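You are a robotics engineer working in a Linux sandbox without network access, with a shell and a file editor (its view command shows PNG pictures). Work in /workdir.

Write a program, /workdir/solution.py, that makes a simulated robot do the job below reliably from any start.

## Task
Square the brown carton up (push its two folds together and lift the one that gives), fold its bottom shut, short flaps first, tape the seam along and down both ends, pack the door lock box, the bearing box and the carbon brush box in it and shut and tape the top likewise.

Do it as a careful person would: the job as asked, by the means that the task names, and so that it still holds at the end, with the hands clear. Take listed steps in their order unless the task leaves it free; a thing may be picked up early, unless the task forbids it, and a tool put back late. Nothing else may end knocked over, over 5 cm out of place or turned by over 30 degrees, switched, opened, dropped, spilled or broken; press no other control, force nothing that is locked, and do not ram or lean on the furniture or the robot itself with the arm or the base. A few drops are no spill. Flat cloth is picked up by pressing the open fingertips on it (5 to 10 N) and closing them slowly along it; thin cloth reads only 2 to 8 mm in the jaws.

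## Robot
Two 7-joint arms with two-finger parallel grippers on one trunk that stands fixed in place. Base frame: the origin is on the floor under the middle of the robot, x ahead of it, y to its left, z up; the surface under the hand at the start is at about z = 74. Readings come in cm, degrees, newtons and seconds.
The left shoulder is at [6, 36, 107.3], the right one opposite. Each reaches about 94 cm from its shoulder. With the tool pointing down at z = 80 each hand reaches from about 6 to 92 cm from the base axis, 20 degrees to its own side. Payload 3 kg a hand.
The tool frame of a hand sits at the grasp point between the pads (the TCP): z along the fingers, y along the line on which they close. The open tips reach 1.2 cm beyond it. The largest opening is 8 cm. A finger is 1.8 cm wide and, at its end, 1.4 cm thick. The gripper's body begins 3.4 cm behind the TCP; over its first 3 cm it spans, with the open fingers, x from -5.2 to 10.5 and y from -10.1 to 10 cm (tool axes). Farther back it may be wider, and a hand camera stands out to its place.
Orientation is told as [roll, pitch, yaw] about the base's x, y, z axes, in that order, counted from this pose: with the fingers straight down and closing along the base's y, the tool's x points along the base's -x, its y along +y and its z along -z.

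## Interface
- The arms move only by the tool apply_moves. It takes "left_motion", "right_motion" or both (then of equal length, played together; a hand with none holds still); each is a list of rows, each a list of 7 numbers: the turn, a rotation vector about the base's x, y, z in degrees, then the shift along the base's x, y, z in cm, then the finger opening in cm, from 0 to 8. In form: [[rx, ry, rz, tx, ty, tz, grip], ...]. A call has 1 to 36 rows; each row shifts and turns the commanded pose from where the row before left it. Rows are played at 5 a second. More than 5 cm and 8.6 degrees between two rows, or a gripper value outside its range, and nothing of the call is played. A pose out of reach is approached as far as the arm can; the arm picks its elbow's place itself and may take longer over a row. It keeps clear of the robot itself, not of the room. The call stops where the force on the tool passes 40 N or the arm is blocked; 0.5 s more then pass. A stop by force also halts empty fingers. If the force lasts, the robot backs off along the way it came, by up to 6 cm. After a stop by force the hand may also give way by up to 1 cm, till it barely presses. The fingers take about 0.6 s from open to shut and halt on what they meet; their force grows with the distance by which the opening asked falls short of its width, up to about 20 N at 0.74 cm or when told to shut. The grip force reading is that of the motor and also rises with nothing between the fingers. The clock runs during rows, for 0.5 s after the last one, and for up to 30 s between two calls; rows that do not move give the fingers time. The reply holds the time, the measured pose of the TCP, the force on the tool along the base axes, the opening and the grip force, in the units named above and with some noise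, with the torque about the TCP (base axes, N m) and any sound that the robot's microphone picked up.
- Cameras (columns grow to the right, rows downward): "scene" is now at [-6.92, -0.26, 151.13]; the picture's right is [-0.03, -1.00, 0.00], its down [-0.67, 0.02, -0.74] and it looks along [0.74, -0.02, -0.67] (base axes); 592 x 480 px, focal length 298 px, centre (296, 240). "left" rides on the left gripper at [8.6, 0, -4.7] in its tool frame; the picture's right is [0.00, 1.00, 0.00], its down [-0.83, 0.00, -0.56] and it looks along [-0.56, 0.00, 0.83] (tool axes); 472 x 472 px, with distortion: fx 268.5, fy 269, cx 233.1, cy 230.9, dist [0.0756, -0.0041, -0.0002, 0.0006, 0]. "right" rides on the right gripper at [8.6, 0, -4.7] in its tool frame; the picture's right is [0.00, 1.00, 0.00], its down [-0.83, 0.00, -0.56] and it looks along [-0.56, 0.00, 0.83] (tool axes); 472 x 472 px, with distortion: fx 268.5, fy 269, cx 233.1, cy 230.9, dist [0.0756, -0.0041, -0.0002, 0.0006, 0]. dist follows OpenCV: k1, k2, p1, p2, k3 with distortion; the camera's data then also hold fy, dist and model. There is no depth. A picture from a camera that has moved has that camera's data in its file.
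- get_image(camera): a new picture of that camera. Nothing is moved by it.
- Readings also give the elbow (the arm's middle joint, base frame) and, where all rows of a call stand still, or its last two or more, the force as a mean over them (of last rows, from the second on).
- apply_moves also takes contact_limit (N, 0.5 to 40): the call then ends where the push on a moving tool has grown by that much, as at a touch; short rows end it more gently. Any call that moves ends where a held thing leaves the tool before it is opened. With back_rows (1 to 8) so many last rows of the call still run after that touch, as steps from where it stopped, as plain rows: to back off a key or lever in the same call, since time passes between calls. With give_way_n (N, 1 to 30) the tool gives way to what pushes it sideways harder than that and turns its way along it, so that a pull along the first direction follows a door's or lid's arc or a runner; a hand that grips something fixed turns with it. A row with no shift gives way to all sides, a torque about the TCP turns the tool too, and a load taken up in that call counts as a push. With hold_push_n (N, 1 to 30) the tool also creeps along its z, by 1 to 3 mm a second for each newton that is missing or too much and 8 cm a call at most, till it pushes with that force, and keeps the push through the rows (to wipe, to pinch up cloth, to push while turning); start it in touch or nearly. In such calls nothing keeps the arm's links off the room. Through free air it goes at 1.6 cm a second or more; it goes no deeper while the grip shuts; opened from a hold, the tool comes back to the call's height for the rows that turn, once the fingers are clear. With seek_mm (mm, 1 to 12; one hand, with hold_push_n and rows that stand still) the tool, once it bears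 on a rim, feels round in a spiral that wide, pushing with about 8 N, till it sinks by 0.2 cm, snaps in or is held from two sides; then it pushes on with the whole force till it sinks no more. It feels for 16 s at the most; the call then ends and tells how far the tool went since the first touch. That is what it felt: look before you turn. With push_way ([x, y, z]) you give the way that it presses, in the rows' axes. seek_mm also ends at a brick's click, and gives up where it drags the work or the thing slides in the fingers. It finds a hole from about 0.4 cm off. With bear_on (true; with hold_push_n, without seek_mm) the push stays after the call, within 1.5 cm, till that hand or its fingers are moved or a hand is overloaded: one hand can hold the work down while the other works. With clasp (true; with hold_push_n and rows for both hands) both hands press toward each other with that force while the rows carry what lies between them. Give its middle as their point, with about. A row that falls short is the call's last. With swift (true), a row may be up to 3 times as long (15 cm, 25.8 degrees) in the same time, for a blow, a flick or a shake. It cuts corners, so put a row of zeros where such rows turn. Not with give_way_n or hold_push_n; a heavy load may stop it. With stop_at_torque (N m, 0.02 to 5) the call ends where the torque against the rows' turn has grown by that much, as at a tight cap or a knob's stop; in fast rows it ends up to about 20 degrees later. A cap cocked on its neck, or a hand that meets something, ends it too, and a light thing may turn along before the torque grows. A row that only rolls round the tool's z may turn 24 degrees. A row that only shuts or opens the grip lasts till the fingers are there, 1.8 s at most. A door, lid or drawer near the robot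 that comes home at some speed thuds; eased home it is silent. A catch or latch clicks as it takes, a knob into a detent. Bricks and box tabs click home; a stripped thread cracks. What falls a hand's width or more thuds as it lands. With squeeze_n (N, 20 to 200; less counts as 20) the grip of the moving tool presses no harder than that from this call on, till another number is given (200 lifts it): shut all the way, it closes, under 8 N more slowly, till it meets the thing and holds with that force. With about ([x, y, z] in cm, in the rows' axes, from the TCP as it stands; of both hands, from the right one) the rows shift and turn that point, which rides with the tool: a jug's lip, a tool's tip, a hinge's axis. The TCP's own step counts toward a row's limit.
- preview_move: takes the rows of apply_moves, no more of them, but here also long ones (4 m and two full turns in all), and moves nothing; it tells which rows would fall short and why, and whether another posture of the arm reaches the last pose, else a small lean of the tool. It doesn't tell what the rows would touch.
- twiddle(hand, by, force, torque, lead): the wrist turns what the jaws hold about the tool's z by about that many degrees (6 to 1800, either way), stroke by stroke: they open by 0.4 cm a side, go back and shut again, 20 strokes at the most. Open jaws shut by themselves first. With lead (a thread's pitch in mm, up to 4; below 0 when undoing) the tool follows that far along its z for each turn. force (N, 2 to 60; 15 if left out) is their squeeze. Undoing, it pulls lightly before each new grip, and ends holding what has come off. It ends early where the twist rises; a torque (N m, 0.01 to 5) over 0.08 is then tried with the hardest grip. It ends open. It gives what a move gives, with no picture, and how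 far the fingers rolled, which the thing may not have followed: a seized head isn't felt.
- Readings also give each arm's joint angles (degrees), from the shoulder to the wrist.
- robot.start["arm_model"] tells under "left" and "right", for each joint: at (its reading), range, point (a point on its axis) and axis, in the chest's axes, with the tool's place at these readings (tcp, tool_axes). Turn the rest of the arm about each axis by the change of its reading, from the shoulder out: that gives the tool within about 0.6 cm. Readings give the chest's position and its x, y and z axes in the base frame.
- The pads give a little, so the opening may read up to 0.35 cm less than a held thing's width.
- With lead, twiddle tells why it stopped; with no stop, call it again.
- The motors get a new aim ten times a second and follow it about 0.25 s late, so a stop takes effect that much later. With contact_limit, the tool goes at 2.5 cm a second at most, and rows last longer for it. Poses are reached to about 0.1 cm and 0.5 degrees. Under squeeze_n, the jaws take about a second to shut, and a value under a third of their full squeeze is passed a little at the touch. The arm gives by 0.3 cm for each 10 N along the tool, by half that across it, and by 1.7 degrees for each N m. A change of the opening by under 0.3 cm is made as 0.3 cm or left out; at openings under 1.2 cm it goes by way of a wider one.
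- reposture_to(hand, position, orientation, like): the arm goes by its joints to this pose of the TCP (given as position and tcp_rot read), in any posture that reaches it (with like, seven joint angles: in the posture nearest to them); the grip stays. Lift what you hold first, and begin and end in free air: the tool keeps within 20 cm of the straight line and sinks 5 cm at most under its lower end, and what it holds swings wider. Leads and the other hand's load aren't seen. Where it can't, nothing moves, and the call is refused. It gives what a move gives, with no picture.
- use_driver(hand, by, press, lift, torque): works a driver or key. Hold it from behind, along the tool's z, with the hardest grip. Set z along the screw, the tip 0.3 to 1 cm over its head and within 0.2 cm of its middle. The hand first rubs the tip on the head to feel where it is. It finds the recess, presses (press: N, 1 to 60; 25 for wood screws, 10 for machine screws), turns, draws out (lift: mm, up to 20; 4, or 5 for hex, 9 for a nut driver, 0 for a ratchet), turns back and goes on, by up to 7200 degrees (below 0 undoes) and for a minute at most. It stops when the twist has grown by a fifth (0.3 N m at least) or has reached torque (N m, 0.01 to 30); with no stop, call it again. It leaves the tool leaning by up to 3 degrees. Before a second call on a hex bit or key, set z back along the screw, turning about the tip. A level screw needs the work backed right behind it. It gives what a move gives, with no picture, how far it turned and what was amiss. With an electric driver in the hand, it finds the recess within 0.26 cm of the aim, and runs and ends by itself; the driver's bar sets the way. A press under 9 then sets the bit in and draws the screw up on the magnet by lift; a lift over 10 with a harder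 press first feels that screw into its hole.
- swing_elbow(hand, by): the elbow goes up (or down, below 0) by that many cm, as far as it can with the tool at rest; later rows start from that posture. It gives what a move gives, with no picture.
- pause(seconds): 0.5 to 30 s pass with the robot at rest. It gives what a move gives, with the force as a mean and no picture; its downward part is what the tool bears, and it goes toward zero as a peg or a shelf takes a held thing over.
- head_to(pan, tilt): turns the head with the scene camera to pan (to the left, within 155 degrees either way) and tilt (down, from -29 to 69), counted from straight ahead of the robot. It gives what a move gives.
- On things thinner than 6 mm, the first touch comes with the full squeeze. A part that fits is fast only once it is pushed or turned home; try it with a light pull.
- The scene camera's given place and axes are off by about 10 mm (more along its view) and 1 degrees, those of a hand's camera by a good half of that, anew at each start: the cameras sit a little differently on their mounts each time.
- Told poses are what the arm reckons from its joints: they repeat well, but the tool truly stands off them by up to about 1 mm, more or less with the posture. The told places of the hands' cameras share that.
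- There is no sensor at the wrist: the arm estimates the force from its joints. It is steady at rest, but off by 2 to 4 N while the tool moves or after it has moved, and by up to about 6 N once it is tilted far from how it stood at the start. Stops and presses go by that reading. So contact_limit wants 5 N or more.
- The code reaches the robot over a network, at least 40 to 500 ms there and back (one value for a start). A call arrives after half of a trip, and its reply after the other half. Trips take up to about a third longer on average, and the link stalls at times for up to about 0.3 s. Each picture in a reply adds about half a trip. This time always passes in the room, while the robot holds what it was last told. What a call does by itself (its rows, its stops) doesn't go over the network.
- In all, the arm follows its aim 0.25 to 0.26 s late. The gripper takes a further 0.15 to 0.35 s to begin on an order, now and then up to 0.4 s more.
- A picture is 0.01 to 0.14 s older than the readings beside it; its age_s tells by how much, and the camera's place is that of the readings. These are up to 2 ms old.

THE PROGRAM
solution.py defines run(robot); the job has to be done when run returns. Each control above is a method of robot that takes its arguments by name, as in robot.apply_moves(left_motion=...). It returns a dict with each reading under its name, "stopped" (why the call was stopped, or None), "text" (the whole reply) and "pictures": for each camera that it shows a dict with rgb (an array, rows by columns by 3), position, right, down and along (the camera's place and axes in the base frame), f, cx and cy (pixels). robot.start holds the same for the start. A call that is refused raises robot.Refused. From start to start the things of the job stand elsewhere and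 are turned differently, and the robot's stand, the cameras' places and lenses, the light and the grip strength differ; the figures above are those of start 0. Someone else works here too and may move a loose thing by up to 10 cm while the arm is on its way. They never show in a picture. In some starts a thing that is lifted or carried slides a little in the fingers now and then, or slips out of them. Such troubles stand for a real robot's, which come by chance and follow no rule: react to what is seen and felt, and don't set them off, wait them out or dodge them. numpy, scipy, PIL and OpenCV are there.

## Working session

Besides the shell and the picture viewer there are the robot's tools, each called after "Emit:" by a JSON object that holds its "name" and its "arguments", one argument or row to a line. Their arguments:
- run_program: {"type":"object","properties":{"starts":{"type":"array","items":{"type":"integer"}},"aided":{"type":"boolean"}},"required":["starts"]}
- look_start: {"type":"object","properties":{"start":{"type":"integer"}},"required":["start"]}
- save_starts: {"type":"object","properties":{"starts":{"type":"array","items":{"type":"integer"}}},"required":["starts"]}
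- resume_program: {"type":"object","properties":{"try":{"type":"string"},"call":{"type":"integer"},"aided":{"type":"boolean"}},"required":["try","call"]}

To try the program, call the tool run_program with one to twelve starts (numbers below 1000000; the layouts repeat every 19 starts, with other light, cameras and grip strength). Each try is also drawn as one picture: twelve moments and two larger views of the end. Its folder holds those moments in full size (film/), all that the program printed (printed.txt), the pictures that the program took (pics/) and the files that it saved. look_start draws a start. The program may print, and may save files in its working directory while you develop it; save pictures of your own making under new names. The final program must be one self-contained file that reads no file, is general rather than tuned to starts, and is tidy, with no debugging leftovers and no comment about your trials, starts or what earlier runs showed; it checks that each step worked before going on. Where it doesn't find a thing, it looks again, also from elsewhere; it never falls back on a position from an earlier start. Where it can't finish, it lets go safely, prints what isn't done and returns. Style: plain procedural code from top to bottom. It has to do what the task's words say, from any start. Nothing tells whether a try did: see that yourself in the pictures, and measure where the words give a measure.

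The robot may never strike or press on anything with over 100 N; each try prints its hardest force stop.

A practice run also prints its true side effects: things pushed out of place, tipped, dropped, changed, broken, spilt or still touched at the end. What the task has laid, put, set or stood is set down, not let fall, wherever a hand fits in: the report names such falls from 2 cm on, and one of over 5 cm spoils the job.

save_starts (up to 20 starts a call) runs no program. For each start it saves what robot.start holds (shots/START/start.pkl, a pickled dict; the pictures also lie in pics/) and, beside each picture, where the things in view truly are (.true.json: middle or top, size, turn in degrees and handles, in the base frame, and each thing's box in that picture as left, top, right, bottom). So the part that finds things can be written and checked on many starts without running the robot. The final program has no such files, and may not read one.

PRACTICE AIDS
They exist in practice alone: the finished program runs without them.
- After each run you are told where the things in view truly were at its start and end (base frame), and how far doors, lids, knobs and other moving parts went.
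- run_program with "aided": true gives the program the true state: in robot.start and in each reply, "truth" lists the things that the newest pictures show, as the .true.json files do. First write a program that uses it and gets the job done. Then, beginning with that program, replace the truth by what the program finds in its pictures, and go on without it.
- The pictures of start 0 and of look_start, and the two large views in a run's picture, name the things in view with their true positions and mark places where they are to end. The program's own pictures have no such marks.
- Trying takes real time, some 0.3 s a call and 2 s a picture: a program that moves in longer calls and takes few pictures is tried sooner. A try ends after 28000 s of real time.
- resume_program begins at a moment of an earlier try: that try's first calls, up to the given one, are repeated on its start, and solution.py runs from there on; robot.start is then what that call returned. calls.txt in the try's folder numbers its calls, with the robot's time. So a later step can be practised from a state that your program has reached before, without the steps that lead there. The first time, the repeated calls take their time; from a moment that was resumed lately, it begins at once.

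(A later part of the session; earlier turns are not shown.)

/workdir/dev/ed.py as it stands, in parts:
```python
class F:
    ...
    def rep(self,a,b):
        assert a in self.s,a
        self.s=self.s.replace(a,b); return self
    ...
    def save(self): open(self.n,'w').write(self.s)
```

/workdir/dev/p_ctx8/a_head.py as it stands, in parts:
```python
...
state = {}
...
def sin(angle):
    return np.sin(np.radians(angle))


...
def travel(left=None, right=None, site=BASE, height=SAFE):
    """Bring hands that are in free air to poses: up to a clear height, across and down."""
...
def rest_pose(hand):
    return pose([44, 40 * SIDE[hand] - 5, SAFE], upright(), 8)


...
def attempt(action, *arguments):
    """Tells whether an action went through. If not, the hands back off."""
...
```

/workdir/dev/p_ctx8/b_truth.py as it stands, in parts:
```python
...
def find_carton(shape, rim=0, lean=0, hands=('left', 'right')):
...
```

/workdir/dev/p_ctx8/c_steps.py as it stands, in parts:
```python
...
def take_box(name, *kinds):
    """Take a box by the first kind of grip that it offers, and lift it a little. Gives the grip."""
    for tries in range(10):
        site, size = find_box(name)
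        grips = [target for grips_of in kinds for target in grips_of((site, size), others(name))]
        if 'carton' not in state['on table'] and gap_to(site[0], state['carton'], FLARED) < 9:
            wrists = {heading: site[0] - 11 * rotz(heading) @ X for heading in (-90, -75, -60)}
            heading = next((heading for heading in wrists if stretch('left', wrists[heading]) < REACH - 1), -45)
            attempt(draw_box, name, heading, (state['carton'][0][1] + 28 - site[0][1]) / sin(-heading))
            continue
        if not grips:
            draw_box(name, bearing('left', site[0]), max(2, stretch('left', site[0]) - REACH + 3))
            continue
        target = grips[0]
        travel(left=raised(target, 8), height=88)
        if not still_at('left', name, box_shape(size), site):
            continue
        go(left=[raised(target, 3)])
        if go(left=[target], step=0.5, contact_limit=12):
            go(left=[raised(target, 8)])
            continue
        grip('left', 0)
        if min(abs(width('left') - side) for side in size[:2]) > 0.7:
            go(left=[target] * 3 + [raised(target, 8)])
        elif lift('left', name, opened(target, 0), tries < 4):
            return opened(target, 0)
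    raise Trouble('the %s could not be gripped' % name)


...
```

```bash
cd /workdir/dev; cat p/a_head.py; cat build.py
```

```text
"""Square up a flat carton, tape its bottom, pack three boxes in it and tape its top.

Lengths are in cm and angles in degrees. A pose is (position, rotation matrix, finger opening).
A site is (position on the floor, yaw): a frame with x away from the robot and y to its left.
"""
import cv2
import numpy as np
from scipy.ndimage import map_coordinates
from scipy.optimize import least_squares
from scipy.spatial.transform import Rotation

X, Y, Z = np.eye(3)
BASE = (np.zeros(3), 0.0)
SIDE = {'left': 1, 'right': -1}
TABLE = 74.0
SAFE = 108.0                                # tool height that clears the carton with its flaps up
REACH = 78.5                                # level distance from a shoulder for an upright tool
WRIST = 22.0                                # from the grasp point back to the wrist
CAMERA = np.array([8.6, 0.0, -4.7])         # hand camera in the tool frame
FINGER_ROW = 305                            # picture row below which the fingers hide things

LONG, SHORT = 10.15, 7.2                    # from the carton's middle to its end and side walls
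BOARD, WALL, FLAP = 0.35, 10.1, 7.1         # board thickness, wall height, flap length
BOTTOM_RIM, TOP_RIM = 91.2, 84.25           # height of the long flaps' hinges, bottom up and top up
FLARE = -50.0                               # lean of the top flaps once they are bent out of the way
FLARED = (25.3, 31.2)                       # the carton's size along x and y with those flaps out
ALONG, ACROSS = np.eye(3), np.array([Y, -X, Z]).T   # the carton with its length along x and along y
BOXES = {'door lock box': (9.2, 5.2, 4.0), 'bearing box': (5.2, 5.2, 2.0), 'carbon brush box': (7.5, 4.0, 2.6)}
HUB = (7.15, 2.7, 79.2)                     # top of the tape roll's hub on the gun's site
ROLLER = np.array([-17.9, -3.5, -1.0])      # the held gun's roller in the tool frame
MID_YAW = 33.0                              # tool yaw in the middle of the wrist's range
GUN_LEAN = 12.0                             # lean of the hand at which the gun's handle rests against it

# Each thing's tint against the table's, and how far it may stray sideways from that.
COLOURS = {'carton': ((0.165, 0.18), 0.4), 'tape gun': ((0.9, -0.02), 0.22), 'door lock box': ((-0.25, -0.42), 0.45),
           'bearing box': ((0.14, 0.85), 0.17), 'carbon brush box': ((0.7, -0.02), 0.22), 'tape': ((0.42, 0.7), 0.25)}

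state = {}


class Trouble(Exception):
    """A step did not work."""


class Slipped(Trouble):
    """A held thing left the fingers."""


# ---------------------------------------------------------------- geometry

def cos(angle):
    return np.cos(np.radians(angle))


def sin(angle):
    return np.sin(np.radians(angle))


def unit(vector):
    return np.asarray(vector, float) / np.linalg.norm(vector)


def turn_about(axis, angle):
    return Rotation.from_rotvec(unit(axis) * angle, degrees=True).as_matrix()


def rotz(angle):
    return np.array([[cos(angle), -sin(angle), 0], [sin(angle), cos(angle), 0], [0, 0, 1]])


def wrap(angle, period=360):
    return (angle + period / 2) % period - period / 2


def axes(z, x):
    """Tool rotation with the fingers along z and the camera's side toward x."""
    z = unit(z)
    x = unit(x - z * (np.asarray(x) @ z))
    return np.column_stack([x, np.cross(z, x), z])


def upright(yaw=0.0, lean=0.0):
    """Fingers down, the camera's side at the back, leaning forward by lean."""
    return rotz(yaw) @ axes([sin(lean), 0, -cos(lean)], -X)


def yaw_of(rotation):
    """A tool's yaw, counted within the range that the wrist turns through."""
    return wrap(np.degrees(np.arctan2(-rotation[0, 1], rotation[1, 1])) - MID_YAW) + MID_YAW


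def pose(point, rotation, opening, part=(0, 0, 0)):
    """The pose that brings a part of the tool to a point."""
    return np.asarray(point, float) - rotation @ np.asarray(part, float), rotation, opening


def raised(target, by):
    return target[0] + Z * by, target[1], target[2]


def opened(target, opening):
    return target[0], target[1], opening


def site_at(x, y, yaw):
    return np.array([x, y, 0.0]), float(yaw)


def point_on(site, point):
    return site[0] + np.asarray(point, float) @ rotz(site[1]).T


def pose_on(site, target):
    return point_on(site, target[0]), rotz(site[1]) @ target[1], target[2]


def between(site, goal, share):
    return site[0] + (goal[0] - site[0]) * share, site[1] + (goal[1] - site[1]) * share


def apart(site, other):
    return np.linalg.norm((site[0] - other[0])[:2])


def stretch(hand, point):
    """Level distance of a point from a hand's shoulder."""
    return np.hypot(point[0] - 6, point[1] - 36 * SIDE[hand])


def bearing(hand, point):
    """Heading of a point from a hand's shoulder."""
    return np.degrees(np.arctan2(point[1] - 36 * SIDE[hand], point[0] - 6))


def gap_to(points, site, size):
    """Least level distance of points from a rectangle, below 0 inside it."""
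    over = np.abs((np.atleast_2d(points) - site[0]) @ rotz(site[1]))[:, :2] - np.array(size[:2]) / 2
    return (np.linalg.norm(np.maximum(over, 0), axis=1) + np.minimum(over.max(axis=1), 0)).min()


def footprint(site, size):
    steps = np.linspace(-0.5, 0.5, 5)
    return point_on(site, [[a * size[0], b * size[1], 0] for a in steps for b in steps])


# ---------------------------------------------------------------- moving

def measured(hand):
    reply = state['reply']
    rotation = Rotation.from_euler('xyz', reply[hand + '_tcp_rot'], degrees=True).as_matrix() @ upright()
    return np.array(reply[hand + '_position'], float), rotation, state[hand][2]


def width(hand):
    return state['reply'][hand + '_gripper_width']


def wait(seconds):
    state['reply'] = state['robot'].pause(seconds=seconds)


def go(left=None, right=None, site=BASE, step=3.5, turn=7.5, **options):
    """Move through lists of poses given on a site. Tells whether a touch ended the move early."""
    paths = {hand: [state[hand]] + [pose_on(site, p) for p in path]
             for hand, path in (('left', left), ('right', right)) if path}
    rows = {hand: [] for hand in paths}
    for i in range(1, len(left or right) + 1):
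        legs = {hand: (Rotation.from_matrix(path[i][1] @ path[i - 1][1].T).as_rotvec(degrees=True),
                       path[i][0] - path[i - 1][0], path[i][2]) for hand, path in paths.items()}
        count = max(1, *(int(np.ceil(max(np.linalg.norm(spin) / turn, np.linalg.norm(shift) / step) - 1e-6))
                         for spin, shift, _ in legs.values()))
        for hand, (spin, shift, opening) in legs.items():
            rows[hand] += [[*map(float, spin / count), *map(float, shift / count), float(opening)]] * count
    stopped, state['heard'] = None, ''
    for first in range(0, max(map(len, rows.values())), 36):
        motions = {hand + '_motion': hand_rows[first:first + 36] for hand, hand_rows in rows.items()}
        state['reply'] = state['robot'].apply_moves(**motions, **options)
        state['heard'] += str(state['reply'].get('heard') or '')
        stopped = state['reply']['stopped']
        if stopped:
            break
    missed = 0
    for hand, path in paths.items():
        state[hand] = path[-1]
        missed = max(missed, np.linalg.norm(measured(hand)[0] - path[-1][0]))
    if stopped or missed > 2.5 or 'hold_push_n' in options:
        for hand in SIDE if stopped else paths:
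            state[hand] = measured(hand)
    if stopped and 'left the tool' in stopped:
        raise Slipped('a held thing slipped from the fingers')
    if stopped and 'as much as was asked' not in stopped:
        raise Trouble(stopped)
    if not stopped and missed > 2.5 and 'hold_push_n' not in options:
        raise Trouble('a hand fell %.0f cm short of its aim' % missed)
    return bool(stopped)


def go_both(pairs, site, **options):
    return go([pair[0] for pair in pairs], [pair[1] for pair in pairs], site, **options)


def at_height(hand, target, height):
    """A pose raised to a height at least, and drawn toward the shoulder if the arm is too short for that."""
    point, rotation, opening = raised(target, max(0, height - target[0][2]))
    wrist = point - WRIST * rotation[:, 2]
    beyond = stretch(hand, wrist) - np.interp(wrist[2], [120, 130, 140], [REACH + 0.5, REACH - 2.5, REACH - 7])
    return point - max(0, beyond) * rotz(bearing(hand, wrist)) @ X, rotation, opening


def travel(left=None, right=None, site=BASE, height=SAFE):
    """Bring hands that are in free air to poses: up to a clear height, across and down."""
    paths = {}
    for hand, target in (('left', left), ('right', right)):
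        if target:
            start = state[hand] = measured(hand)
            target = pose_on(site, target)
            high, yaws = at_height(hand, start, height), (yaw_of(start[1]), yaw_of(target[1]))
            unwound = pose(high[0], upright(np.mean(yaws)), high[2]) if np.ptp(yaws) > 170 else high
            paths[hand] = [high, at_height(hand, unwound, height), at_height(hand, target, height), target]
    go(**paths, step=4.5)


def elbows_up(*hands, allowed=60):
    """Keep the arms in the posture that leaves their wrists the most room."""
    for hand in hands:
        position, orientation, joints = (list(state['reply'][hand + key]) for key in ('_position', '_tcp_rot', '_joint angles'))
        if abs(joints[2]) > allowed:
            posture = [wrap(joints[0] + joints[2]), -10, 0, 120, 0, 60, joints[6]]
            try:
                state['reply'] = state['robot'].reposture_to(hand=hand, position=position, orientation=orientation, like=posture)
            except state['robot'].Refused:
                state['reply'] = state['robot'].swing_elbow(hand=hand, by=25)
            print('   elbow', hand, joints, state['reply'][hand + '_joint angles'], state['reply'][hand + '_elbow'], state['reply']['time'])
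            state[hand] = measured(hand)


def rest_pose(hand):
    return pose([44, 40 * SIDE[hand] - 5, SAFE], upright(), 8)


def grip(hand, opening, squeeze=200):
    go(**{hand: [opened(state[hand], opening)] * 3}, squeeze_n=squeeze)


def set_down(hand, target):
    """Lower a held thing until it bears on something or the hand is at a pose, and let it go."""
    go(**{hand: [target]}, step=0.4, contact_limit=8 if hand == 'left' else 12)
    let_go(hand)


def let_go(hand, rise=12):
    free = opened(state[hand], min(8, max(5, width(hand) + 1.8)))
    go(**{hand: [free] * 4 + [raised(free, rise)]}, step=2.5)


def back_off():
    """After a trouble: set down what is held and draw both hands back and up."""
    for hand in SIDE:
        try:
            point, rotation, opening = state[hand] = measured(hand)
            if opening == 0 and width(hand) > 0.15:
                set_down(hand, raised(state[hand], TABLE + 1.7 - point[2] if width(hand) > 1.5 else 0))
            elif point[2] < SAFE - 8:
                clear = pose(point - 4 * rotation[:, 2] + Z, rotation, opening)
                go(**{hand: [clear, raised(clear, 8)]}, step=2)
        except Trouble as trouble:
            print(trouble)


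def attempt(action, *arguments):
    """Tells whether an action went through. If not, the hands back off."""
    try:
        action(*arguments)
        return True
    except Trouble as trouble:
        print(trouble)
        back_off()
        return False


def gaze(target, heading, distance, lean=0.0, opening=8):
    """The pose from which a hand's camera has a target clear of the fingers in its picture."""
    rotation = upright(heading, lean)
    return pose(target, rotation, opening, CAMERA + distance * np.array([-sin(24), 0, cos(24)]))


def gaze_from_shoulder(hand, target, distance, aside):
    """A gaze turned aside from the line from the shoulder, leaning forward as much as the reach asks."""
    views = [gaze(target, bearing(hand, target) + aside, distance, lean) for lean in range(0, 41, 5)]
    return next((view for view in views if stretch(hand, view[0] - WRIST * view[1][:, 2]) < REACH - 6), views[-1])
# build.py MODE [stop=N] [from=RUNDIR:STAGE]
import sys,pickle,glob
rd=lambda n:open('/workdir/dev/p/'+n).read()
mode=sys.argv[1]; o=dict(a.split('=') for a in sys.argv[2:])
def loadall(p):
    out=[]
    with open(p,'rb') as f:
        while True:
            try: out.append(pickle.load(f))
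            except EOFError: return out
res=None
if 'from' in o:
    d,n=o['from'].split(':'); d=sorted(glob.glob('/workdir/runs/'+d+'*'),key=len)[0]
    st=[s for s in loadall(d+'/stages.pkl') if s[0]==int(n)][-1]
    res=pickle.dumps(st); print('resume',d[9:],'call',st[1])
tail=rd('z_run.py')%(res,int(o.get('stop',99)))
if mode=='truth': s=rd('a_head.py')+rd('b_truth.py')%open('/workdir/dev/edges.pkl','rb').read()+rd('c_steps.py')+tail
elif mode=='check': s=rd('a_head.py')+rd('v1.py')+rd('v2.py')+rd('c_steps.py')+rd('d_check.py')+tail
else:
    import re
    s=rd('a_head.py')+rd('v1.py')+rd('v2.py')+rd('c_steps.py')
    s=''.join(l for l in s.splitlines(True) if not re.match(r"\s*(note\(|print\('(touch'|tape'|  seat|   elbow))",l))
if 'x' in o: s+=rd(o['x'])
compile(s,'solution.py','exec'); open('/workdir/solution.py','w').write(s)
```

```bash
cd /workdir/dev; grep -n "^def " p/v1.py p/v2.py; sed -n '/^def find_carton/,/^def /p;/^def find_box/,/^def /p;/^def box_is_packed/,/^def /p;/^def tape_holds/,/^def /p' p/v1.py p/v2.py
```

```text
p/v1.py:5:def picture(hand):
p/v1.py:13:def camera(view):
p/v1.py:20:def project(view, points):
p/v1.py:30:def sample(image, pixels):
p/v1.py:37:def tint_at(view, points):
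p/v1.py:41:def table_tint(views):
p/v1.py:52:def likeness(view, colour):
p/v1.py:71:def block(low, high):
p/v1.py:76:def box_shape(size):
p/v1.py:80:def gun_shape(hub_up=True):
p/v1.py:90:def roll_shape(turn):
p/v1.py:99:def flat_shape():
p/v1.py:103:def carton_shape(rim, leans, turn, skew):
p/v1.py:118:def edge_points(faces, count=10):
p/v1.py:123:def cover(view, faces, zoom=1):
p/v1.py:131:def outline(view, faces):
p/v1.py:144:def search(views, colour, shape, guess, shift, spin):
p/v1.py:166:def fit_outlines(views, colours, faces_at, start, slack):
p/v1.py:196:def locate(views, colour, shape_of, guess, shift, spin, slack=()):
p/v1.py:207:def calibrate(views, things):
p/v1.py:219:def table_edges(views):
p/v2.py:5:def survey():
p/v2.py:41:def on_table(points, margin):
p/v2.py:45:def fit_gun(views, shape, guess, shift):
p/v2.py:56:def find(hand, name, shapes, guess, distance, spin=90):
p/v2.py:76:def still_at(hand, name, shape, site, least=0.5):
p/v2.py:86:def find_box(name):
p/v2.py:95:def find_gun():
p/v2.py:102:def find_roll():
p/v2.py:119:def find_flat():
p/v2.py:124:def find_carton(*forms, hands=SIDE, least=0.7):
p/v2.py:145:def box_is_packed(name, site):
p/v2.py:151:def held_pixels(hand, name):
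p/v2.py:160:def has_slid(hand, name):
p/v2.py:168:def tape_holds(rim):
def find_box(name):
    """Its site and its size as it lies, on whichever face that is."""
    site, size = state['on table'][name]
    sizes = [(*sorted(np.delete(size, up), reverse=True), size[up]) for up in (2, 1, 0)]
    site, which = find('left', name, [box_shape(size) for size in sizes], site, 28)
    state['on table'][name] = site, sizes[which]
    return state['on table'][name]


def find_gun():
def find_carton(*forms, hands=SIDE, least=0.7):
    """Find the squared carton and tell which form it has: its rim, the leans of its short and long flaps, its turn."""
    def fit(rim, short, long, turn):
        def shape_of(*gives):
            return carton_shape(rim, np.add([short, short, long, long], gives[:4]), turn, gives[4])

        site, share, gives = locate(views, 'carton', shape_of, state['carton'], 12, 15 + 3 * farther, (6, 6, 6, 6, 3))
        return share - max(0, np.abs(gives).max() - 12) / 50, site, gives[4]

    for heading, farther in ((55, 0), (40, 5), (70, 10)):
        middle = state['carton'][0] + Z * (max(forms[0][0], 84) - 4)
        travel(**{hand: gaze(middle, -heading * SIDE[hand], 45 + farther, 12) for hand in hands})
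        elbows_up(*hands)
        views = state['views'] = [picture(hand) for hand in hands]
        (score, site, skew), form = max(((fit(*form), form) for form in forms), key=lambda pair: pair[0][0])
        if score > least:
            state.update(carton=site, form=form, skew=skew)
            return form
    raise Trouble('the carton is not seen in the shape that it should have')


def box_is_packed(name, site):
def box_is_packed(name, site):
    view = picture('left')
    mouth = point_on(site, [[[a * SHORT, b * LONG, TOP_RIM] for a, b in ((1, 1), (1, -1), (-1, -1), (-1, 1))]])
    return (likeness(view, name) * cover(view, mouth))[:FINGER_ROW].sum() > 600


def held_pixels(hand, name):
def tape_holds(rim):
    """Whether the carton is shut, with tape on both sides of the seam all along and down the near end."""
    travel(right=gaze([-LONG, 0, rim - 3], 10, 24, 32), site=state['carton'], height=rim + 12)
    end_view = picture('right')
    find_carton((rim, 90, 90, ALONG), (rim, 88, 38, ALONG))
    site, views = state['carton'], state['views'] + [end_view]
    line = [[x, 0, rim + 0.2] for x in range(-9, 10, 2)] + [[-LONG - 0.2, 0, rim - depth] for depth in (1, 2, 3)]
    on, beside = (point_on(site, [line + Y * y, line - Y * y]) for y in (0.9, 4.5))
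    contrasts = np.nan_to_num([np.linalg.norm(tint_at(view, on) - tint_at(view, beside), axis=2) for view in views])
    print('tape', np.round(contrasts.max(axis=0).min(axis=0) * 100))
    return contrasts.max(axis=0).min() > 0.18
```

```bash
cd /workdir; ls runs | tail -15; sed -n 265,312p runs/097_start178/calls.txt | cut -c1-220; cat dev/p/z_run.py
```

```text
094_start150
095_start150
096_start150
097_start160
097_start170
097_start171
097_start172
097_start173
097_start174
097_start175
097_start176
097_start177
097_start178
097_start179
097_start180
265 544.9 s apply_moves
266 544.9 s get_image
267 546.9 s apply_moves
268 547.0 s get_image
269 548.1 s apply_moves
270 549.8 s apply_moves
271 552.4 s apply_moves
272 552.5 s get_image
273 554.1 s apply_moves
274 554.2 s get_image
275 555.6 s apply_moves
276 558.2 s apply_moves
277 561.0 s apply_moves
278 562.7 s apply_moves
279 562.8 s get_image
280 564.8 s apply_moves
281 564.9 s get_image
282 566.8 s apply_moves
283 566.9 s get_image
284 569.5 s apply_moves
285 569.6 s get_image
286 573.5 s apply_moves
287 575.4 s apply_moves
288 576.4 s apply_moves
289 578.5 s apply_moves
290 582.5 s apply_moves
291 583.6 s apply_moves
292 587.4 s apply_moves
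293 587.5 s get_image
294 589.8 s apply_moves
295 589.9 s get_image
296 590.9 s apply_moves
297 592.7 s apply_moves
298 594.8 s apply_moves
299 594.8 s get_image
300 596.5 s apply_moves
301 596.5 s get_image
302 597.5 s apply_moves
303 600.9 s apply_moves
304 604.5 s apply_moves
305 607.5 s apply_moves
306 607.5 s get_image
307 610.9 s apply_moves
308 611.1 s get_image
309 611.3 s get_image
310 617.7 s apply_moves
311 619.7 s apply_moves
312 622.9 s apply_moves

import pickle as _pk, traceback as _tb
RESUME = %r
STOP = %r
_print = print
def print(*a):
    with open('debug.txt', 'a') as d: _print(*a, file=d)
    if str(a[0]).startswith(('NOT DONE', 'ALL DONE', 'the ', 'CHECK')): _print(*a)
class _Count:
    def __init__(self, robot): self._r = robot; self.n = 0; self.start = robot.start; self.Refused = robot.Refused
    def __getattr__(self, k):
        f = getattr(self._r, k)
        def call(*a, **kw):
            self.n += 1
            r = f(*a, **kw)
            if k != 'get_image' and 'time' in r:
                with open('debug.txt', 'a') as d: d.write('      c%%d %%s t%%.1f %%s %%s %%s\n' %% (self.n, k[:5], r['time'], ' '.join("| %%s %%s F%%s w%%s" %% (h[0], np.round(r[h + '_position'], 1).tolist(), np.round(r[h + '_wrist_force']).astype(int).tolist(), r[h + '_gripper_width']) for h in SIDE), r.get('heard') or '', r['stopped'] or ''))
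            return r
        return call
def run(robot):
    robot = _Count(robot)
    state.update(robot=robot, reply=robot.start, left=(None, None, 8), right=(None, None, 8))
    state.update(left=measured('left'), right=measured('right'))
    first = 0
    if RESUME:
        first, robot.n, saved = _pk.loads(RESUME)
        state.update(saved)
    for number, (name, step, arguments) in enumerate(STEPS):
        if number < first: continue
        with open('stages.pkl', 'ab') as f: _pk.dump((number, robot.n, {k: v for k, v in state.items() if k not in ('robot', 'reply', 'views', 'T')}), f)
        if number == STOP: return
        print('#', number, name, 'call', robot.n, 't', state['reply']['time'])
        try:
            step(*arguments)
        except Exception as trouble:
            print('NOT DONE:', name, '-', repr(trouble)[:200], '| line', [f.name + ':' + str(f.lineno) for f in _tb.extract_tb(trouble.__traceback__)][1:])
            note('trouble', 'scene')
            return
    travel(rest_pose('left'), rest_pose('right'))
    print('ALL DONE', state['reply']['time'])
```

```bash
cd /workdir/dev; python - <<'E'
from ed import F
F('c_steps.py').rep("""            attempt(draw_box, name, heading, (state['carton'][0][1] + 28 - site[0][1]) / sin(-heading))
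            continue
""","""            attempt(draw_box, name, heading, (state['carton'][0][1] + 28 - site[0][1]) / sin(-heading))
            find_carton(state['form'])
            travel(right=rest_pose('right'))
            continue
""").save()
E
python build.py check from=097_start178:8; grep -n "^#\|slip\|slid\|CHECK" ../runs/097_start178/debug.txt | cut -c1-200 | tail -40
```

```text
resume runs/097_start178 call 223
1:# 0 look over the table call 0 t 0.0
9:# 1 make room call 12 t 11.9
63:# 2 square the carton up call 60 t 99.0
98:# 3 stand it bottom up call 88 t 173.1
111:# 4 fold the bottom shut call 99 t 200.0
136:# 5 tape the bottom call 121 t 253.0
153:the tape gun slipped from the fingers
208:# 6 turn the carton over call 179 t 369.4
233:# 7 bend the top flaps out call 201 t 424.1
256:# 8 pack the boxes call 223 t 472.2
298:the carbon brush box slipped from the fingers
313:the carbon brush box slipped from the fingers
349:# 9 fold the top shut call 309 t 610.9
```

Emit:
{"name": "resume_program", "arguments": {
  "try": "runs/097_start178",
  "call": 223,
  "aided": true
}}

```text
start 178: the program ran to its end; ended at 895 s after 210 calls; force stops 0; side effects: none; picture: runs/098_start178/film.png
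truly, at the start (base frame, cm): brown carton middle [66.0, -12.8, 74.2], turned -80.0 degrees; door lock box middle [64.7, 18.5, 76.0], turned 158.0 degrees; brown carton inside top [61.6, -13.5, 81.3], turned -80.0 degrees; bearing box middle [83.2, 24.3, 75.0], turned -155.0 degrees; carbon brush box middle [83.4, 8.1, 75.3], turned 49.0 degrees; brown carton back bottom flap middle [59.9, -28.0, 75.1], turned to 0.0 degrees (shut 90.0, open 0.0); brown carton front bottom flap middle [57.5, -14.3, 74.2], turned to 0.0 degrees (shut 90.0, open 0.0); brown carton left bottom flap middle [57.4, -11.2, 74.8], turned to 0.0 degrees (shut 90.0, open 0.0); brown carton back wall middle [68.4, -26.6, 75.1], turned to 178.0 degrees (shut 90.0, open 0.0); brown carton left wall middle [65.5, -9.8, 74.8], turned to 2.0 degrees (shut 90.0, open 0.0); brown carton back top flap middle [76.9, -25.1, 75.1], turned to 0.0 degrees (shut 90.0, open 0.0); brown carton front top flap middle [74.5, -11.3, 74.2], turned to 0.0 degrees (shut 90.0, open 0.0); brown carton left top flap middle [73.6, -8.4, 74.8], turned to 0.0 degrees (shut 90.0, open 0.0)
truly, at the end (base frame, cm): brown carton middle [63.2, 1.5, 79.2], turned 0.0 degrees
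truly, parts that move: brown carton back bottom flap turns from 90 (shut) to 0 (open) degrees: 0 at the start, 0 to 90.4 on the way, 90.1 at the end; brown carton front bottom flap turns from 90 (shut) to 0 (open) degrees: 0 at the start, -0.2 to 90.3 on the way, 90.1 at the end; brown carton left bottom flap turns from 90 (shut) to 0 (open) degrees: 0 at the start, 0 to 166.9 on the way, 89.7 at the end; brown carton back wall turns from 90 (shut) to 0 (open) degrees: 178 at the start, 45 to 178 on the way, 91.5 at the end; brown carton left wall turns from 90 (shut) to 0 (open) degrees: 2 at the start, 2 to 135 on the way, 88.5 at the end; brown carton back top flap turns from 90 (shut) to 0 (open) degrees: 0 at the start, -97.2 to 90.4 on the way, 90.2 at the end; brown carton front top flap turns from 90 (shut) to 0 (open) degrees: 0 at the start, -101.3 to 90.4 on the way, 90.3 at the end; brown carton left top flap turns from 90 (shut) to 0 (open) degrees: 0 at the start, -100.9 to 167.1 on the way, 90 at the end
the carbon brush box slipped from the fingers
the carbon brush box slipped from the fingers
ALL DONE 894.9
```

```bash
cd /workdir; sed -n 1,140p runs/098_start178/debug.txt | cut -c1-190; cd dev; python ends.py ../runs/098_start178
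```

```text
# 8 pack the boxes call 223 t 472.4
      c224 apply t475.2 | l [54.7, 7.9, 113.9] F[0, -1, 2] w8.0 | r [44.0, -44.9, 108.0] F[0, -1, -1] w7.95  
      c225 apply t477.8 | l [53.2, 28.5, 96.8] F[1, 0, 0] w8.0 | r [44.0, -44.9, 108.0] F[1, 0, -1] w7.95  
  see find door lock box [55.9 28. ] 89.4 share 0.99 [] moved [-0.1  0. ] ERR [-0.06  0.03] -0.6 
  see find door lock box [55.3 28. ] 89.8 share 0.53 [] moved [-0.7  0. ] ERR [-0.7   0.04] -0.2 
  see find door lock box [53.7 27.3] 89.6 share 0.43 [] moved [-2.3 -0.7] ERR [-2.35 -0.74] -0.4 
      c227 apply t482.4 | l [56.0, 31.0, 85.5] F[1, 1, 1] w7.6 | r [44.0, -44.9, 108.0] F[1, -1, -2] w7.95  
  see still_at door lock box [55.9 27.9] 89.4 share 0.99 [] moved [-0.1 -0.1] ERR [-0.14 -0.05] -0.6 
      c229 apply t483.6 | l [56.0, 31.0, 80.6] F[1, 1, 2] w7.6 | r [44.0, -44.9, 108.0] F[0, -2, -2] w7.95  
      c230 apply t485.3 | l [55.9, 31.0, 77.4] F[1, 0, 2] w7.6 | r [44.0, -44.9, 108.0] F[1, -2, -2] w7.95  
      c231 apply t486.9 | l [55.9, 31.0, 77.5] F[1, 0, 2] w5.1 | r [44.0, -44.9, 108.0] F[1, -2, -2] w7.95  
      c233 apply t488.6 | l [55.9, 31.0, 82.0] F[1, 0, -1] w5.1 | r [44.0, -44.9, 108.0] F[1, -2, -2] w7.95  
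  seat door lock box 0.624 0.994
      c235 apply t490.1 | l [64.5, 25.4, 82.2] F[2, 0, 1] w5.1 | r [44.0, -44.9, 108.0] F[2, -2, -2] w7.95  
      c236 apply t495.0 | l [66.7, -5.5, 87.2] F[0, 0, 0] w5.1 | r [44.0, -44.9, 108.0] F[0, -1, -2] w7.95  
      c237 apply t500.2 | l [66.8, -5.6, 80.4] F[0, 0, 4] w5.09 | r [44.0, -44.9, 108.0] F[0, -1, -2] w7.95  
      c238 apply t503.4 | l [66.7, -5.6, 96.4] F[1, 0, 2] w6.89 | r [44.0, -44.9, 108.0] F[1, 0, -2] w7.95  
      c240 apply t507.0 | l [63.4, 26.4, 95.9] F[0, -1, 1] w7.99 | r [44.0, -44.9, 108.0] F[1, -2, -1] w7.95  
  see find bearing box [66.  26.2] 89.5 share 0.97 [] moved [-0.   0.2] ERR [0.07 0.05] -0.5 
  see find bearing box [65.1 26. ] 71.1 share 0.29 [] moved [-0.9  0. ] ERR [-0.76 -0.06] -18.9 
  see find bearing box [65.1 26. ] 71.1 share 0.29 [] moved [-0.9  0. ] ERR [-0.76 -0.06] -18.9 
      c242 apply t509.8 | l [66.0, 26.3, 83.7] F[1, 0, 2] w7.99 | r [44.0, -44.9, 108.0] F[1, -1, -1] w7.95  
  see still_at bearing box [65.9 26.1] 90.3 share 0.98 [] moved [-0. -0.] ERR [0.04 0.02] 0.3 
      c244 apply t510.9 | l [65.9, 26.2, 78.7] F[0, -1, 2] w7.99 | r [44.0, -44.9, 108.0] F[1, -1, -1] w7.95  
      c245 apply t512.7 | l [66.0, 26.2, 75.7] F[0, 0, 2] w7.99 | r [44.0, -44.9, 108.0] F[2, -1, -1] w7.95  
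      c246 apply t515.0 | l [66.0, 26.2, 75.7] F[0, 0, 2] w5.17 | r [44.0, -44.9, 108.0] F[2, 0, -1] w7.95  
      c248 apply t516.7 | l [65.9, 26.3, 80.2] F[0, 0, -1] w5.17 | r [44.0, -44.9, 108.0] F[1, 0, -2] w7.95  
  seat bearing box 0.18 0.995
      c250 apply t517.6 | l [64.4, 25.6, 80.4] F[1, 0, 0] w5.17 | r [44.0, -44.9, 108.0] F[1, 0, -2] w7.95  
      c251 apply t520.7 | l [65.3, -5.6, 85.7] F[0, 0, 1] w5.17 | r [44.0, -44.9, 108.0] F[1, 0, -2] w7.95  
      c252 apply t524.9 | l [65.4, -5.5, 80.6] F[1, 2, 5] w5.17 | r [44.0, -44.9, 108.0] F[0, 0, -2] w7.95  
      c253 apply t527.9 | l [65.4, -5.5, 96.5] F[2, -1, 1] w6.97 | r [44.0, -44.9, 108.0] F[0, 0, -2] w7.95  
      c255 apply t531.3 | l [64.2, 35.0, 96.2] F[0, 0, 0] w7.97 | r [44.0, -44.9, 108.0] F[0, 0, -2] w7.95  
  see find carbon brush box [67.  35.1] 0.2 share 1.00 [] moved [-0.   0.1] ERR [-0.01 -0.02] 0.2 
  see find carbon brush box [66.9 35.1] -12.5 share 0.30 [] moved [-0.1  0.1] ERR [-0.11 -0.05] -12.5 
  see find carbon brush box [64.5 35. ] 82.6 share 0.36 [] moved [-2.5 -0. ] ERR [-2.46 -0.13] -7.4 
      c257 apply t533.6 | l [67.0, 35.1, 83.8] F[1, -1, 1] w6.57 | r [44.0, -44.9, 108.0] F[1, 0, -2] w7.95  
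  see still_at carbon brush box [67. 35.] 0.0 share 1.00 [] moved [ 0. -0.] ERR [ 0.   -0.06] 0.0 
      c259 apply t534.7 | l [67.0, 35.1, 78.7] F[0, 0, 2] w6.57 | r [44.0, -44.9, 108.0] F[0, 0, -2] w7.95  
      c260 apply t536.5 | l [67.0, 35.0, 75.7] F[0, 1, 3] w6.57 | r [44.0, -44.9, 108.0] F[0, 0, -1] w7.95  
      c261 apply t538.2 | l [67.0, 35.0, 75.7] F[1, 1, 2] w3.91 | r [44.0, -44.9, 108.0] F[1, 0, -1] w7.95  
      c263 apply t540.0 | l [66.9, 35.1, 80.2] F[0, 0, 1] w2.91 | r [44.0, -44.9, 108.0] F[1, 0, -1] w7.95  stopped in row 5 (left hand): the held thing left the tool; the commanded pose is 
the carbon brush box slipped from the fingers
      c264 apply t543.0 | l [66.9, 35.0, 92.2] F[1, 0, -1] w5.01 | r [44.0, -44.9, 108.0] F[0, 0, -1] w7.95  
      c265 apply t544.6 | l [64.2, 35.2, 96.2] F[2, -1, 1] w8.0 | r [44.0, -44.9, 108.0] F[1, 1, -3] w7.95  
  see find carbon brush box [66.9 35.4] 0.5 share 0.99 [] moved [-0.1  0.3] ERR [-0.04 -0.01] -0.5 
  see find carbon brush box [66.9 36. ] -0.3 share 0.34 [] moved [-0.1  1. ] ERR [-0.02  0.64] -1.3 
  see find carbon brush box [66.3 35.1] 83.9 share 0.38 [] moved [-0.7 -0. ] ERR [-0.59 -0.34] -7.1 
      c267 apply t546.6 | l [66.9, 35.3, 83.7] F[0, 1, 3] w6.6 | r [44.0, -45.0, 108.0] F[0, 0, -1] w7.95  
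  see still_at carbon brush box [66.8 35.4] 0.6 share 0.97 [] moved [-0. -0.] ERR [-0.06 -0.03] -0.4 
      c269 apply t547.8 | l [67.0, 35.4, 78.7] F[0, 0, 0] w6.6 | r [44.0, -45.0, 108.0] F[0, 1, -1] w7.95  
      c270 apply t549.5 | l [66.9, 35.4, 75.7] F[0, 0, 2] w6.6 | r [44.0, -45.0, 108.0] F[0, 0, -2] w7.95  
      c271 apply t552.0 | l [66.9, 35.4, 75.7] F[0, -1, 2] w3.91 | r [44.0, -45.0, 108.0] F[0, 0, -2] w7.95  
      c273 apply t553.7 | l [66.9, 35.4, 80.2] F[2, 0, -1] w3.91 | r [44.0, -45.0, 108.0] F[0, 0, -2] w7.95  
  seat carbon brush box 0.222 0.99
      c275 apply t555.2 | l [64.5, 25.5, 80.3] F[-1, 0, 2] w3.91 | r [44.0, -44.9, 108.0] F[0, 0, -2] w7.95  
      c276 apply t557.5 | l [65.1, 5.2, 93.3] F[1, 1, 0] w0.17 | r [44.0, -44.9, 108.0] F[0, -1, -2] w7.95 thud stopped in row 9 (left hand): the held thing left the tool; the commanded pose
the carbon brush box slipped from the fingers
      c277 apply t560.5 | l [65.1, 5.2, 105.2] F[1, 0, 1] w4.98 | r [44.0, -45.0, 108.0] F[1, 0, -2] w7.95  
      c278 apply t562.5 | l [65.5, -5.6, 96.5] F[1, 0, 1] w7.98 | r [44.0, -45.0, 108.0] F[0, 0, -2] w7.95  
      c280 apply t564.8 | l [62.6, 6.4, 96.2] F[0, -1, 2] w7.98 | r [44.0, -44.9, 108.0] F[1, -1, -2] w7.95  
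  see find carbon brush box [64.7 10.9] -1.2 share 0.55 [] moved [-0.5  5.8] ERR [-0.03  0.  ] -1.2 
  see find carbon brush box [64.3 11.3] 13.1 share 0.41 [] moved [-0.9  6.1] ERR [-0.42  0.36] 13.1 
  see find carbon brush box [62.2 11.1] 88.9 share 0.27 [] moved [-2.9  5.9] ERR [-2.49  0.19] -1.1 
      c282 apply t567.0 | l [59.9, 13.0, 101.7] F[1, 0, 0] w7.98 | r [44.0, -44.9, 108.0] F[0, 0, -1] w7.95  
  see find carbon brush box [64.7 10.8] -0.1 share 0.99 [] moved [ 0.  -0.1] ERR [-0.01 -0.07] -0.1 
  see find carbon brush box [64.3 11. ] 11.9 share 0.39 [] moved [-0.4  0. ] ERR [-0.42  0.05] 11.9 
  see find carbon brush box [63.9 11.5] 10.8 share 0.50 [] moved [-0.8  0.6] ERR [-0.82  0.59] 10.8 
      c284 apply t571.2 | l [64.7, 22.3, 82.1] F[0, 1, 2] w0.91 | r [44.0, -45.0, 108.0] F[0, -1, -1] w7.95  
      c285 apply t573.0 | l [64.7, 10.7, 82.0] F[1, 2, 2] w0.91 | r [44.0, -45.0, 108.0] F[0, 0, -1] w7.95  
      c286 apply t574.0 | l [64.8, 10.6, 79.1] F[1, 2, 2] w0.91 | r [44.0, -45.0, 108.0] F[0, 1, -2] w7.95  
      c287 apply t576.1 | l [64.7, 10.6, 78.1] F[1, 1, 3] w0.91 | r [44.0, -45.0, 108.0] F[0, 1, -1] w7.95  stopped in row 7 (left hand): the force on the tool changed by as much as was aske
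      c288 apply t580.1 | l [64.8, 22.4, 78.1] F[1, 1, 9] w0.91 | r [44.0, -45.0, 108.0] F[0, 1, -1] w7.95  
      c289 apply t581.2 | l [64.6, 22.3, 82.9] F[2, 1, 1] w0.91 | r [44.0, -45.0, 108.0] F[0, 1, -1] w7.95  
      c290 apply t585.0 | l [54.7, 8.5, 113.8] F[1, 1, 1] w8.0 | r [54.6, -19.5, 113.9] F[1, -1, -1] w7.95  
  see fit carton [64.5 -8.4] -0.3 share 0.95 [-2 -1  2 -1  2] moved [ 0.  -2.9] ERR [-0.09 -0.11] 2.7 babof=90 batf=-48 baw=93 fbof=90 ftf=-50 lbof=90 ltf=-50 lw=87 rbof=90 rtf=-49 rw=87
      c293 apply t588.3 | l [54.7, 8.5, 113.8] F[0, 1, 2] w8.0 | r [44.0, -45.0, 108.0] F[2, 0, 0] w7.95  
      c294 apply t590.7 | l [61.9, 23.1, 96.2] F[2, 0, 0] w8.0 | r [44.0, -45.0, 108.0] F[0, 0, -2] w7.95  
  see find carbon brush box [64.7 22.7] 0.0 share 0.99 [] moved [0.  0.3] ERR [0.04 0.05] 0.0 
  see find carbon brush box [64.7 23.5] 0.2 share 0.57 [] moved [0. 1.] ERR [0.03 0.79] 0.2 
  see find carbon brush box [63.5 23.4] -0.5 share 0.48 [] moved [-1.2  0.9] ERR [-1.16  0.73] -0.5 
      c296 apply t592.9 | l [64.8, 22.7, 83.7] F[1, 0, 2] w6.6 | r [44.0, -45.1, 107.9] F[0, 0, -2] w7.95  
  see still_at carbon brush box [64.7 22.6] -0.4 share 0.99 [] moved [-0.  -0.1] ERR [ 0.01 -0.06] -0.4 
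      c298 apply t594.1 | l [64.8, 22.7, 78.7] F[0, 0, 1] w6.6 | r [44.0, -45.1, 107.9] F[0, 0, -2] w7.95  
      c299 apply t595.8 | l [64.8, 22.7, 75.7] F[2, 0, 0] w6.6 | r [44.0, -45.1, 107.9] F[0, 0, -2] w7.95  
      c300 apply t597.9 | l [64.8, 22.7, 75.7] F[2, 0, 0] w3.91 | r [44.0, -45.1, 107.9] F[0, 0, -2] w7.95  
      c302 apply t599.6 | l [64.8, 22.8, 80.2] F[0, 0, 0] w3.91 | r [44.0, -45.1, 107.9] F[1, 0, -3] w7.95  
  seat carbon brush box 0.231 0.998
      c304 apply t600.5 | l [64.6, 22.6, 80.4] F[0, 0, 0] w3.91 | r [44.0, -45.1, 107.9] F[1, 0, -3] w7.95  
      c305 apply t603.7 | l [65.4, -8.5, 85.8] F[1, 0, 1] w3.91 | r [44.0, -45.0, 108.0] F[0, 0, -3] w7.95  
      c306 apply t607.3 | l [65.4, -8.5, 82.0] F[1, -1, 3] w3.91 | r [44.0, -45.0, 107.9] F[1, 0, -2] w7.95  stopped in row 15 (left hand): the force on the tool changed by as much as was as
      c307 apply t610.3 | l [65.4, -8.5, 96.5] F[0, 1, 1] w5.71 | r [44.0, -45.0, 107.9] F[1, 0, -2] w7.95  
      c309 apply t614.4 | l [54.6, 5.6, 113.8] F[2, 1, 2] w8.0 | r [54.7, -22.4, 113.9] F[1, 0, 0] w7.95  
  see fit carton [64.5 -8.3] -0.2 share 0.93 [-1 -2  2 -1  2] moved [-0.   0.1] ERR [-0.1  -0.04] 2.8 babof=90 batf=-48 baw=93 fbof=90 ftf=-50 lbof=90 ltf=-50 lw=87 rbof=90 rtf=-49 rw=87
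# 9 fold the top shut call 311 t 614.4
      c312 apply t621.6 | l [64.6, 12.5, 94.2] F[2, 1, 2] w6.0 | r [64.4, -29.1, 94.3] F[3, -1, 1] w5.95  
      c313 apply t623.6 | l [64.5, 9.3, 85.1] F[4, 2, 2] w6.0 | r [64.4, -25.9, 85.1] F[1, -1, 0] w5.95  
      c314 apply t626.8 | l [64.5, 0.7, 86.7] F[0, 9, 6] w6.0 | r [64.4, -17.3, 86.7] F[1, -6, 6] w5.96  
raised t627 | l [64.5, 0.7, 86.7] F[0, 9, 6] w6.0 q[-6, 43, 31, 104, 73, 43, 44] | r [64.4, -17.3, 86.7] F[1, -6, 6] w5.96 q[-22, 38, 29, 112, 65, 55, 42] 
      c315 apply t630.1 | l [64.6, 7.4, 98.1] F[3, 1, 1] w6.0 | r [64.4, -24.0, 98.2] F[3, 0, 0] w5.95  
      c316 apply t636.1 | l [54.6, 5.8, 113.8] F[2, 0, 1] w8.0 | r [54.8, -22.3, 113.8] F[1, 0, 0] w7.95  
  see fit carton [64.4 -8.3] -0.3 share 0.96 [ 0  0  2 -2  3] moved [-0.  0.] ERR [-0.1   0.01] 2.7 babof=90 batf=-48 baw=93 fbof=90 ftf=-50 lbof=90 ltf=8 lw=87 rbof=90 rtf=8 rw=87
  see fit carton [64.4 -8.3] -0.4 share 0.69 [15  8  2 -1  3] moved [-0.  0.] ERR [-0.11 -0.02] 2.6 babof=90 batf=-48 baw=93 fbof=90 ftf=-50 lbof=90 ltf=8 lw=87 rbof=90 rtf=8 rw=87
      c319 apply t640.5 | l [64.5, 9.7, 94.4] F[1, 1, 2] w8.0 | r [64.4, -26.2, 94.4] F[0, 0, 1] w7.95  
      c320 apply t642.0 | l [64.6, 9.6, 86.4] F[2, 2, 1] w8.0 | r [64.4, -26.3, 86.3] F[2, 0, -1] w7.95  
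      c321 apply t646.5 | l [64.5, 4.8, 81.5] F[1, -4, 5] w8.0 | r [64.4, -21.4, 81.6] F[1, 3, 2] w8.0  
short in t646 | l [64.5, 4.8, 81.5] F[1, -4, 5] w8.0 q[23, 40, 5, 101, -4, 39, 30] | r [64.4, -21.4, 81.6] F[1, 3, 2] w8.0 q[7, 32, 7, 116, -5, 33, 17] 
      c322 apply t650.7 | l [64.5, 4.0, 97.2] F[2, 1, 1] w8.0 | r [64.4, -20.5, 97.2] F[1, 0, 0] w7.95  
      c323 apply t654.0 | l [54.7, 5.6, 113.8] F[0, 1, 1] w8.0 | r [54.7, -22.3, 113.9] F[1, 1, -1] w7.95  
  see fit carton [64.4 -8.3] -0.5 share 0.96 [ 0  0  2 -2  3] moved [-0.1  0. ] ERR [-0.13 -0.02] 2.5 babof=90 batf=-48 baw=93 fbof=90 ftf=-50 lbof=90 ltf=87 lw=87 rbof=90 rtf=86 rw=87
  see fit carton [64.4 -8.3] -0.5 share 0.80 [ 0  0  2 -2  3] moved [-0.1  0. ] ERR [-0.13 -0.01] 2.5 babof=90 batf=-48 baw=93 fbof=90 ftf=-50 lbof=90 ltf=87 lw=87 rbof=90 rtf=86 rw=87
      c326 apply t658.3 | l [44.1, 35.0, 108.1] F[1, -1, 1] w8.0 | r [50.6, -8.1, 94.4] F[0, -2, 1] w4.95  
      c327 apply t660.3 | l [44.1, 35.0, 108.1] F[1, -1, 2] w8.0 | r [55.4, -8.1, 89.4] F[-1, 0, -2] w4.95  
      c328 apply t662.0 | l [44.1, 35.0, 108.1] F[1, -1, 2] w8.0 | r [55.5, -8.1, 89.7] F[3, -1, 3] w0.33  
      c329 apply t669.8 | l [44.1, 35.0, 108.1] F[1, 0, 1] w8.0 | r [64.1, -15.1, 89.7] F[-2, -2, 6] w0.32  
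      c330 apply t671.4 | l [44.1, 35.0, 108.0] F[1, 0, 1] w8.0 | r [64.0, -17.4, 96.0] F[0, 0, -1] w5.03  
      c331 apply t676.3 | l [54.3, 8.0, 113.8] F[1, 0, 2] w8.0 | r [54.2, -19.9, 113.8] F[0, 0, -1] w8.0  
      c332 repos t681.3 | l [54.3, 8.0, 113.9] F[0, 1, 1] w8.0 | r [54.1, -19.9, 113.8] F[1, 1, 0] w8.0  
   elbow right [-105.9, 24.5, 128.3, 126.8, -14.8, 59.4, -24.8] [29.1, -14.6, -12.0, 127.0, 5.0, 58.3, -39.5] [6.69, -37.6, 139.9] 681.3
  see fit carton [63.8 -5.8] -0.8 share 0.92 [ 0  0 -1 -1 -3] moved [-0.2  0.2] ERR [-0.15 -0.01] 0.2 babof=90 batf=-37 baw=93 fbof=90 ftf=-50 lbof=90 ltf=87 lw=87 rbof=90 rtf=86 rw=87
  see fit carton [57.6 -2.8] -0.8 share 0.18 [ 0  0  0  6 -1] moved [-6.4  3.2] ERR [-6.27  3.  ] 0.2 babof=90 batf=-37 baw=93 fbof=90 ftf=-50 lbof=90 ltf=87 lw=87 rbof=90 rtf=86 rw=87
      c335 apply t688.0 | l [63.9, 12.0, 94.7] F[3, 2, 0] w6.0 | r [63.6, -23.7, 94.7] F[2, -2, 1] w6.0  
      c336 apply t689.9 | l [63.9, 8.9, 85.4] F[2, 2, 1] w6.0 | r [63.6, -20.6, 85.4] F[2, -2, 0] w6.0  
      c337 apply t693.1 | l [63.9, 0.3, 87.4] F[2, 6, 8] w6.01 | r [63.8, -12.0, 87.2] F[-1, -6, 9] w6.04  
raised t693 | l [63.9, 0.3, 87.4] F[2, 6, 8] w6.01 q[4, 39, 20, 105, 80, 50, 43] | r [63.8, -12.0, 87.2] F[-1, -6, 9] w6.04 q[21, 34, -14, 112, 88, 70, 38] 
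      c338 apply t696.5 | l [63.8, 7.0, 98.5] F[2, 2, 0] w6.0 | r [63.7, -18.7, 98.5] F[1, -2, 0] w6.0  
      c339 apply t702.4 | l [54.0, 8.2, 114.0] F[2, 0, 2] w8.0 | r [54.0, -19.7, 113.9] F[1, 0, -1] w8.0  
  see fit carton [63.9 -5.8] -0.6 share 0.99 [ 0  0  8  7 -2] moved [0.1 0. ] ERR [-0.16  0.03] 0.4 babof=90 batf=7 baw=92 fbof=90 ftf=6 lbof=90 ltf=87 lw=88 rbof=90 rtf=86 rw=88
  see fit carton [63.9 -5.8] -0.5 share 0.67 [ 0  0  7  0 -2] moved [0.1 0. ] ERR [-0.18  0.03] 0.5 babof=90 batf=7 baw=92 fbof=90 ftf=6 lbof=90 ltf=87 lw=88 rbof=90 rtf=86 rw=88
      c342 apply t706.7 | l [64.0, 9.4, 95.6] F[2, 2, 0] w8.0 | r [63.8, -20.9, 95.6] F[2, -1, 0] w8.0  
      c343 apply t708.2 | l [64.0, 9.3, 86.6] F[1, 2, 1] w8.0 | r [63.7, -20.8, 86.6] F[1, 0, 0] w8.0  
      c344 apply t711.4 | l [64.0, 2.1, 83.4] F[4, 2, 9] w8.0 | r [63.9, -13.6, 83.3] F[0, -2, 7] w8.0  
long in t711 | l [64.0, 2.1, 83.4] F[4, 2, 9] w8.0 q[6, 40, 23, 107, 42, 28, -15] | r [63.9, -13.6, 83.3] F[0, -2, 7] w8.0 q[25, 33, -10, 113, 65, 44, -34] 
      c345 apply t714.6 | l [64.0, 6.6, 97.0] F[2, 1, 2] w8.0 | r [63.8, -18.1, 96.9] F[1, -1, -1] w8.0  
      c346 apply t718.2 | l [54.1, 8.2, 113.9] F[1, 1, 0] w8.0 | r [54.2, -19.7, 113.9] F[0, 0, -1] w8.0  
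  see fit carton [63.9 -5.7] -0.4 share 0.97 [ 0  0 -3  0 -1] moved [0.  0.1] ERR [-0.18  0.01] 0.6 babof=90 batf=38 baw=92 fbof=90 ftf=34 lbof=90 ltf=87 lw=88 rbof=90 rtf=87
  see fit carton [63.9 -5.7] -0.4 share 0.97 [ 0  0 35 38 -1] moved [0.  0.1] ERR [-0.18  0.01] 0.6 babof=90 batf=38 baw=92 fbof=90 ftf=34 lbof=90 ltf=87 lw=88 rbof=90 rtf=87
# 10 tape the top call 348 t 718.2
      c349 apply t722.5 | l [57.3, -5.8, 95.0] F[0, -1, 2] w7.0 | r [54.2, -19.7, 113.9] F[1, 0, -1] w8.0  
      c350 apply t726.4 | l [57.4, -5.8, 86.0] F[0, 2, 23] w6.86 | r [54.1, -19.7, 113.9] F[1, 0, -1] w8.0  
```

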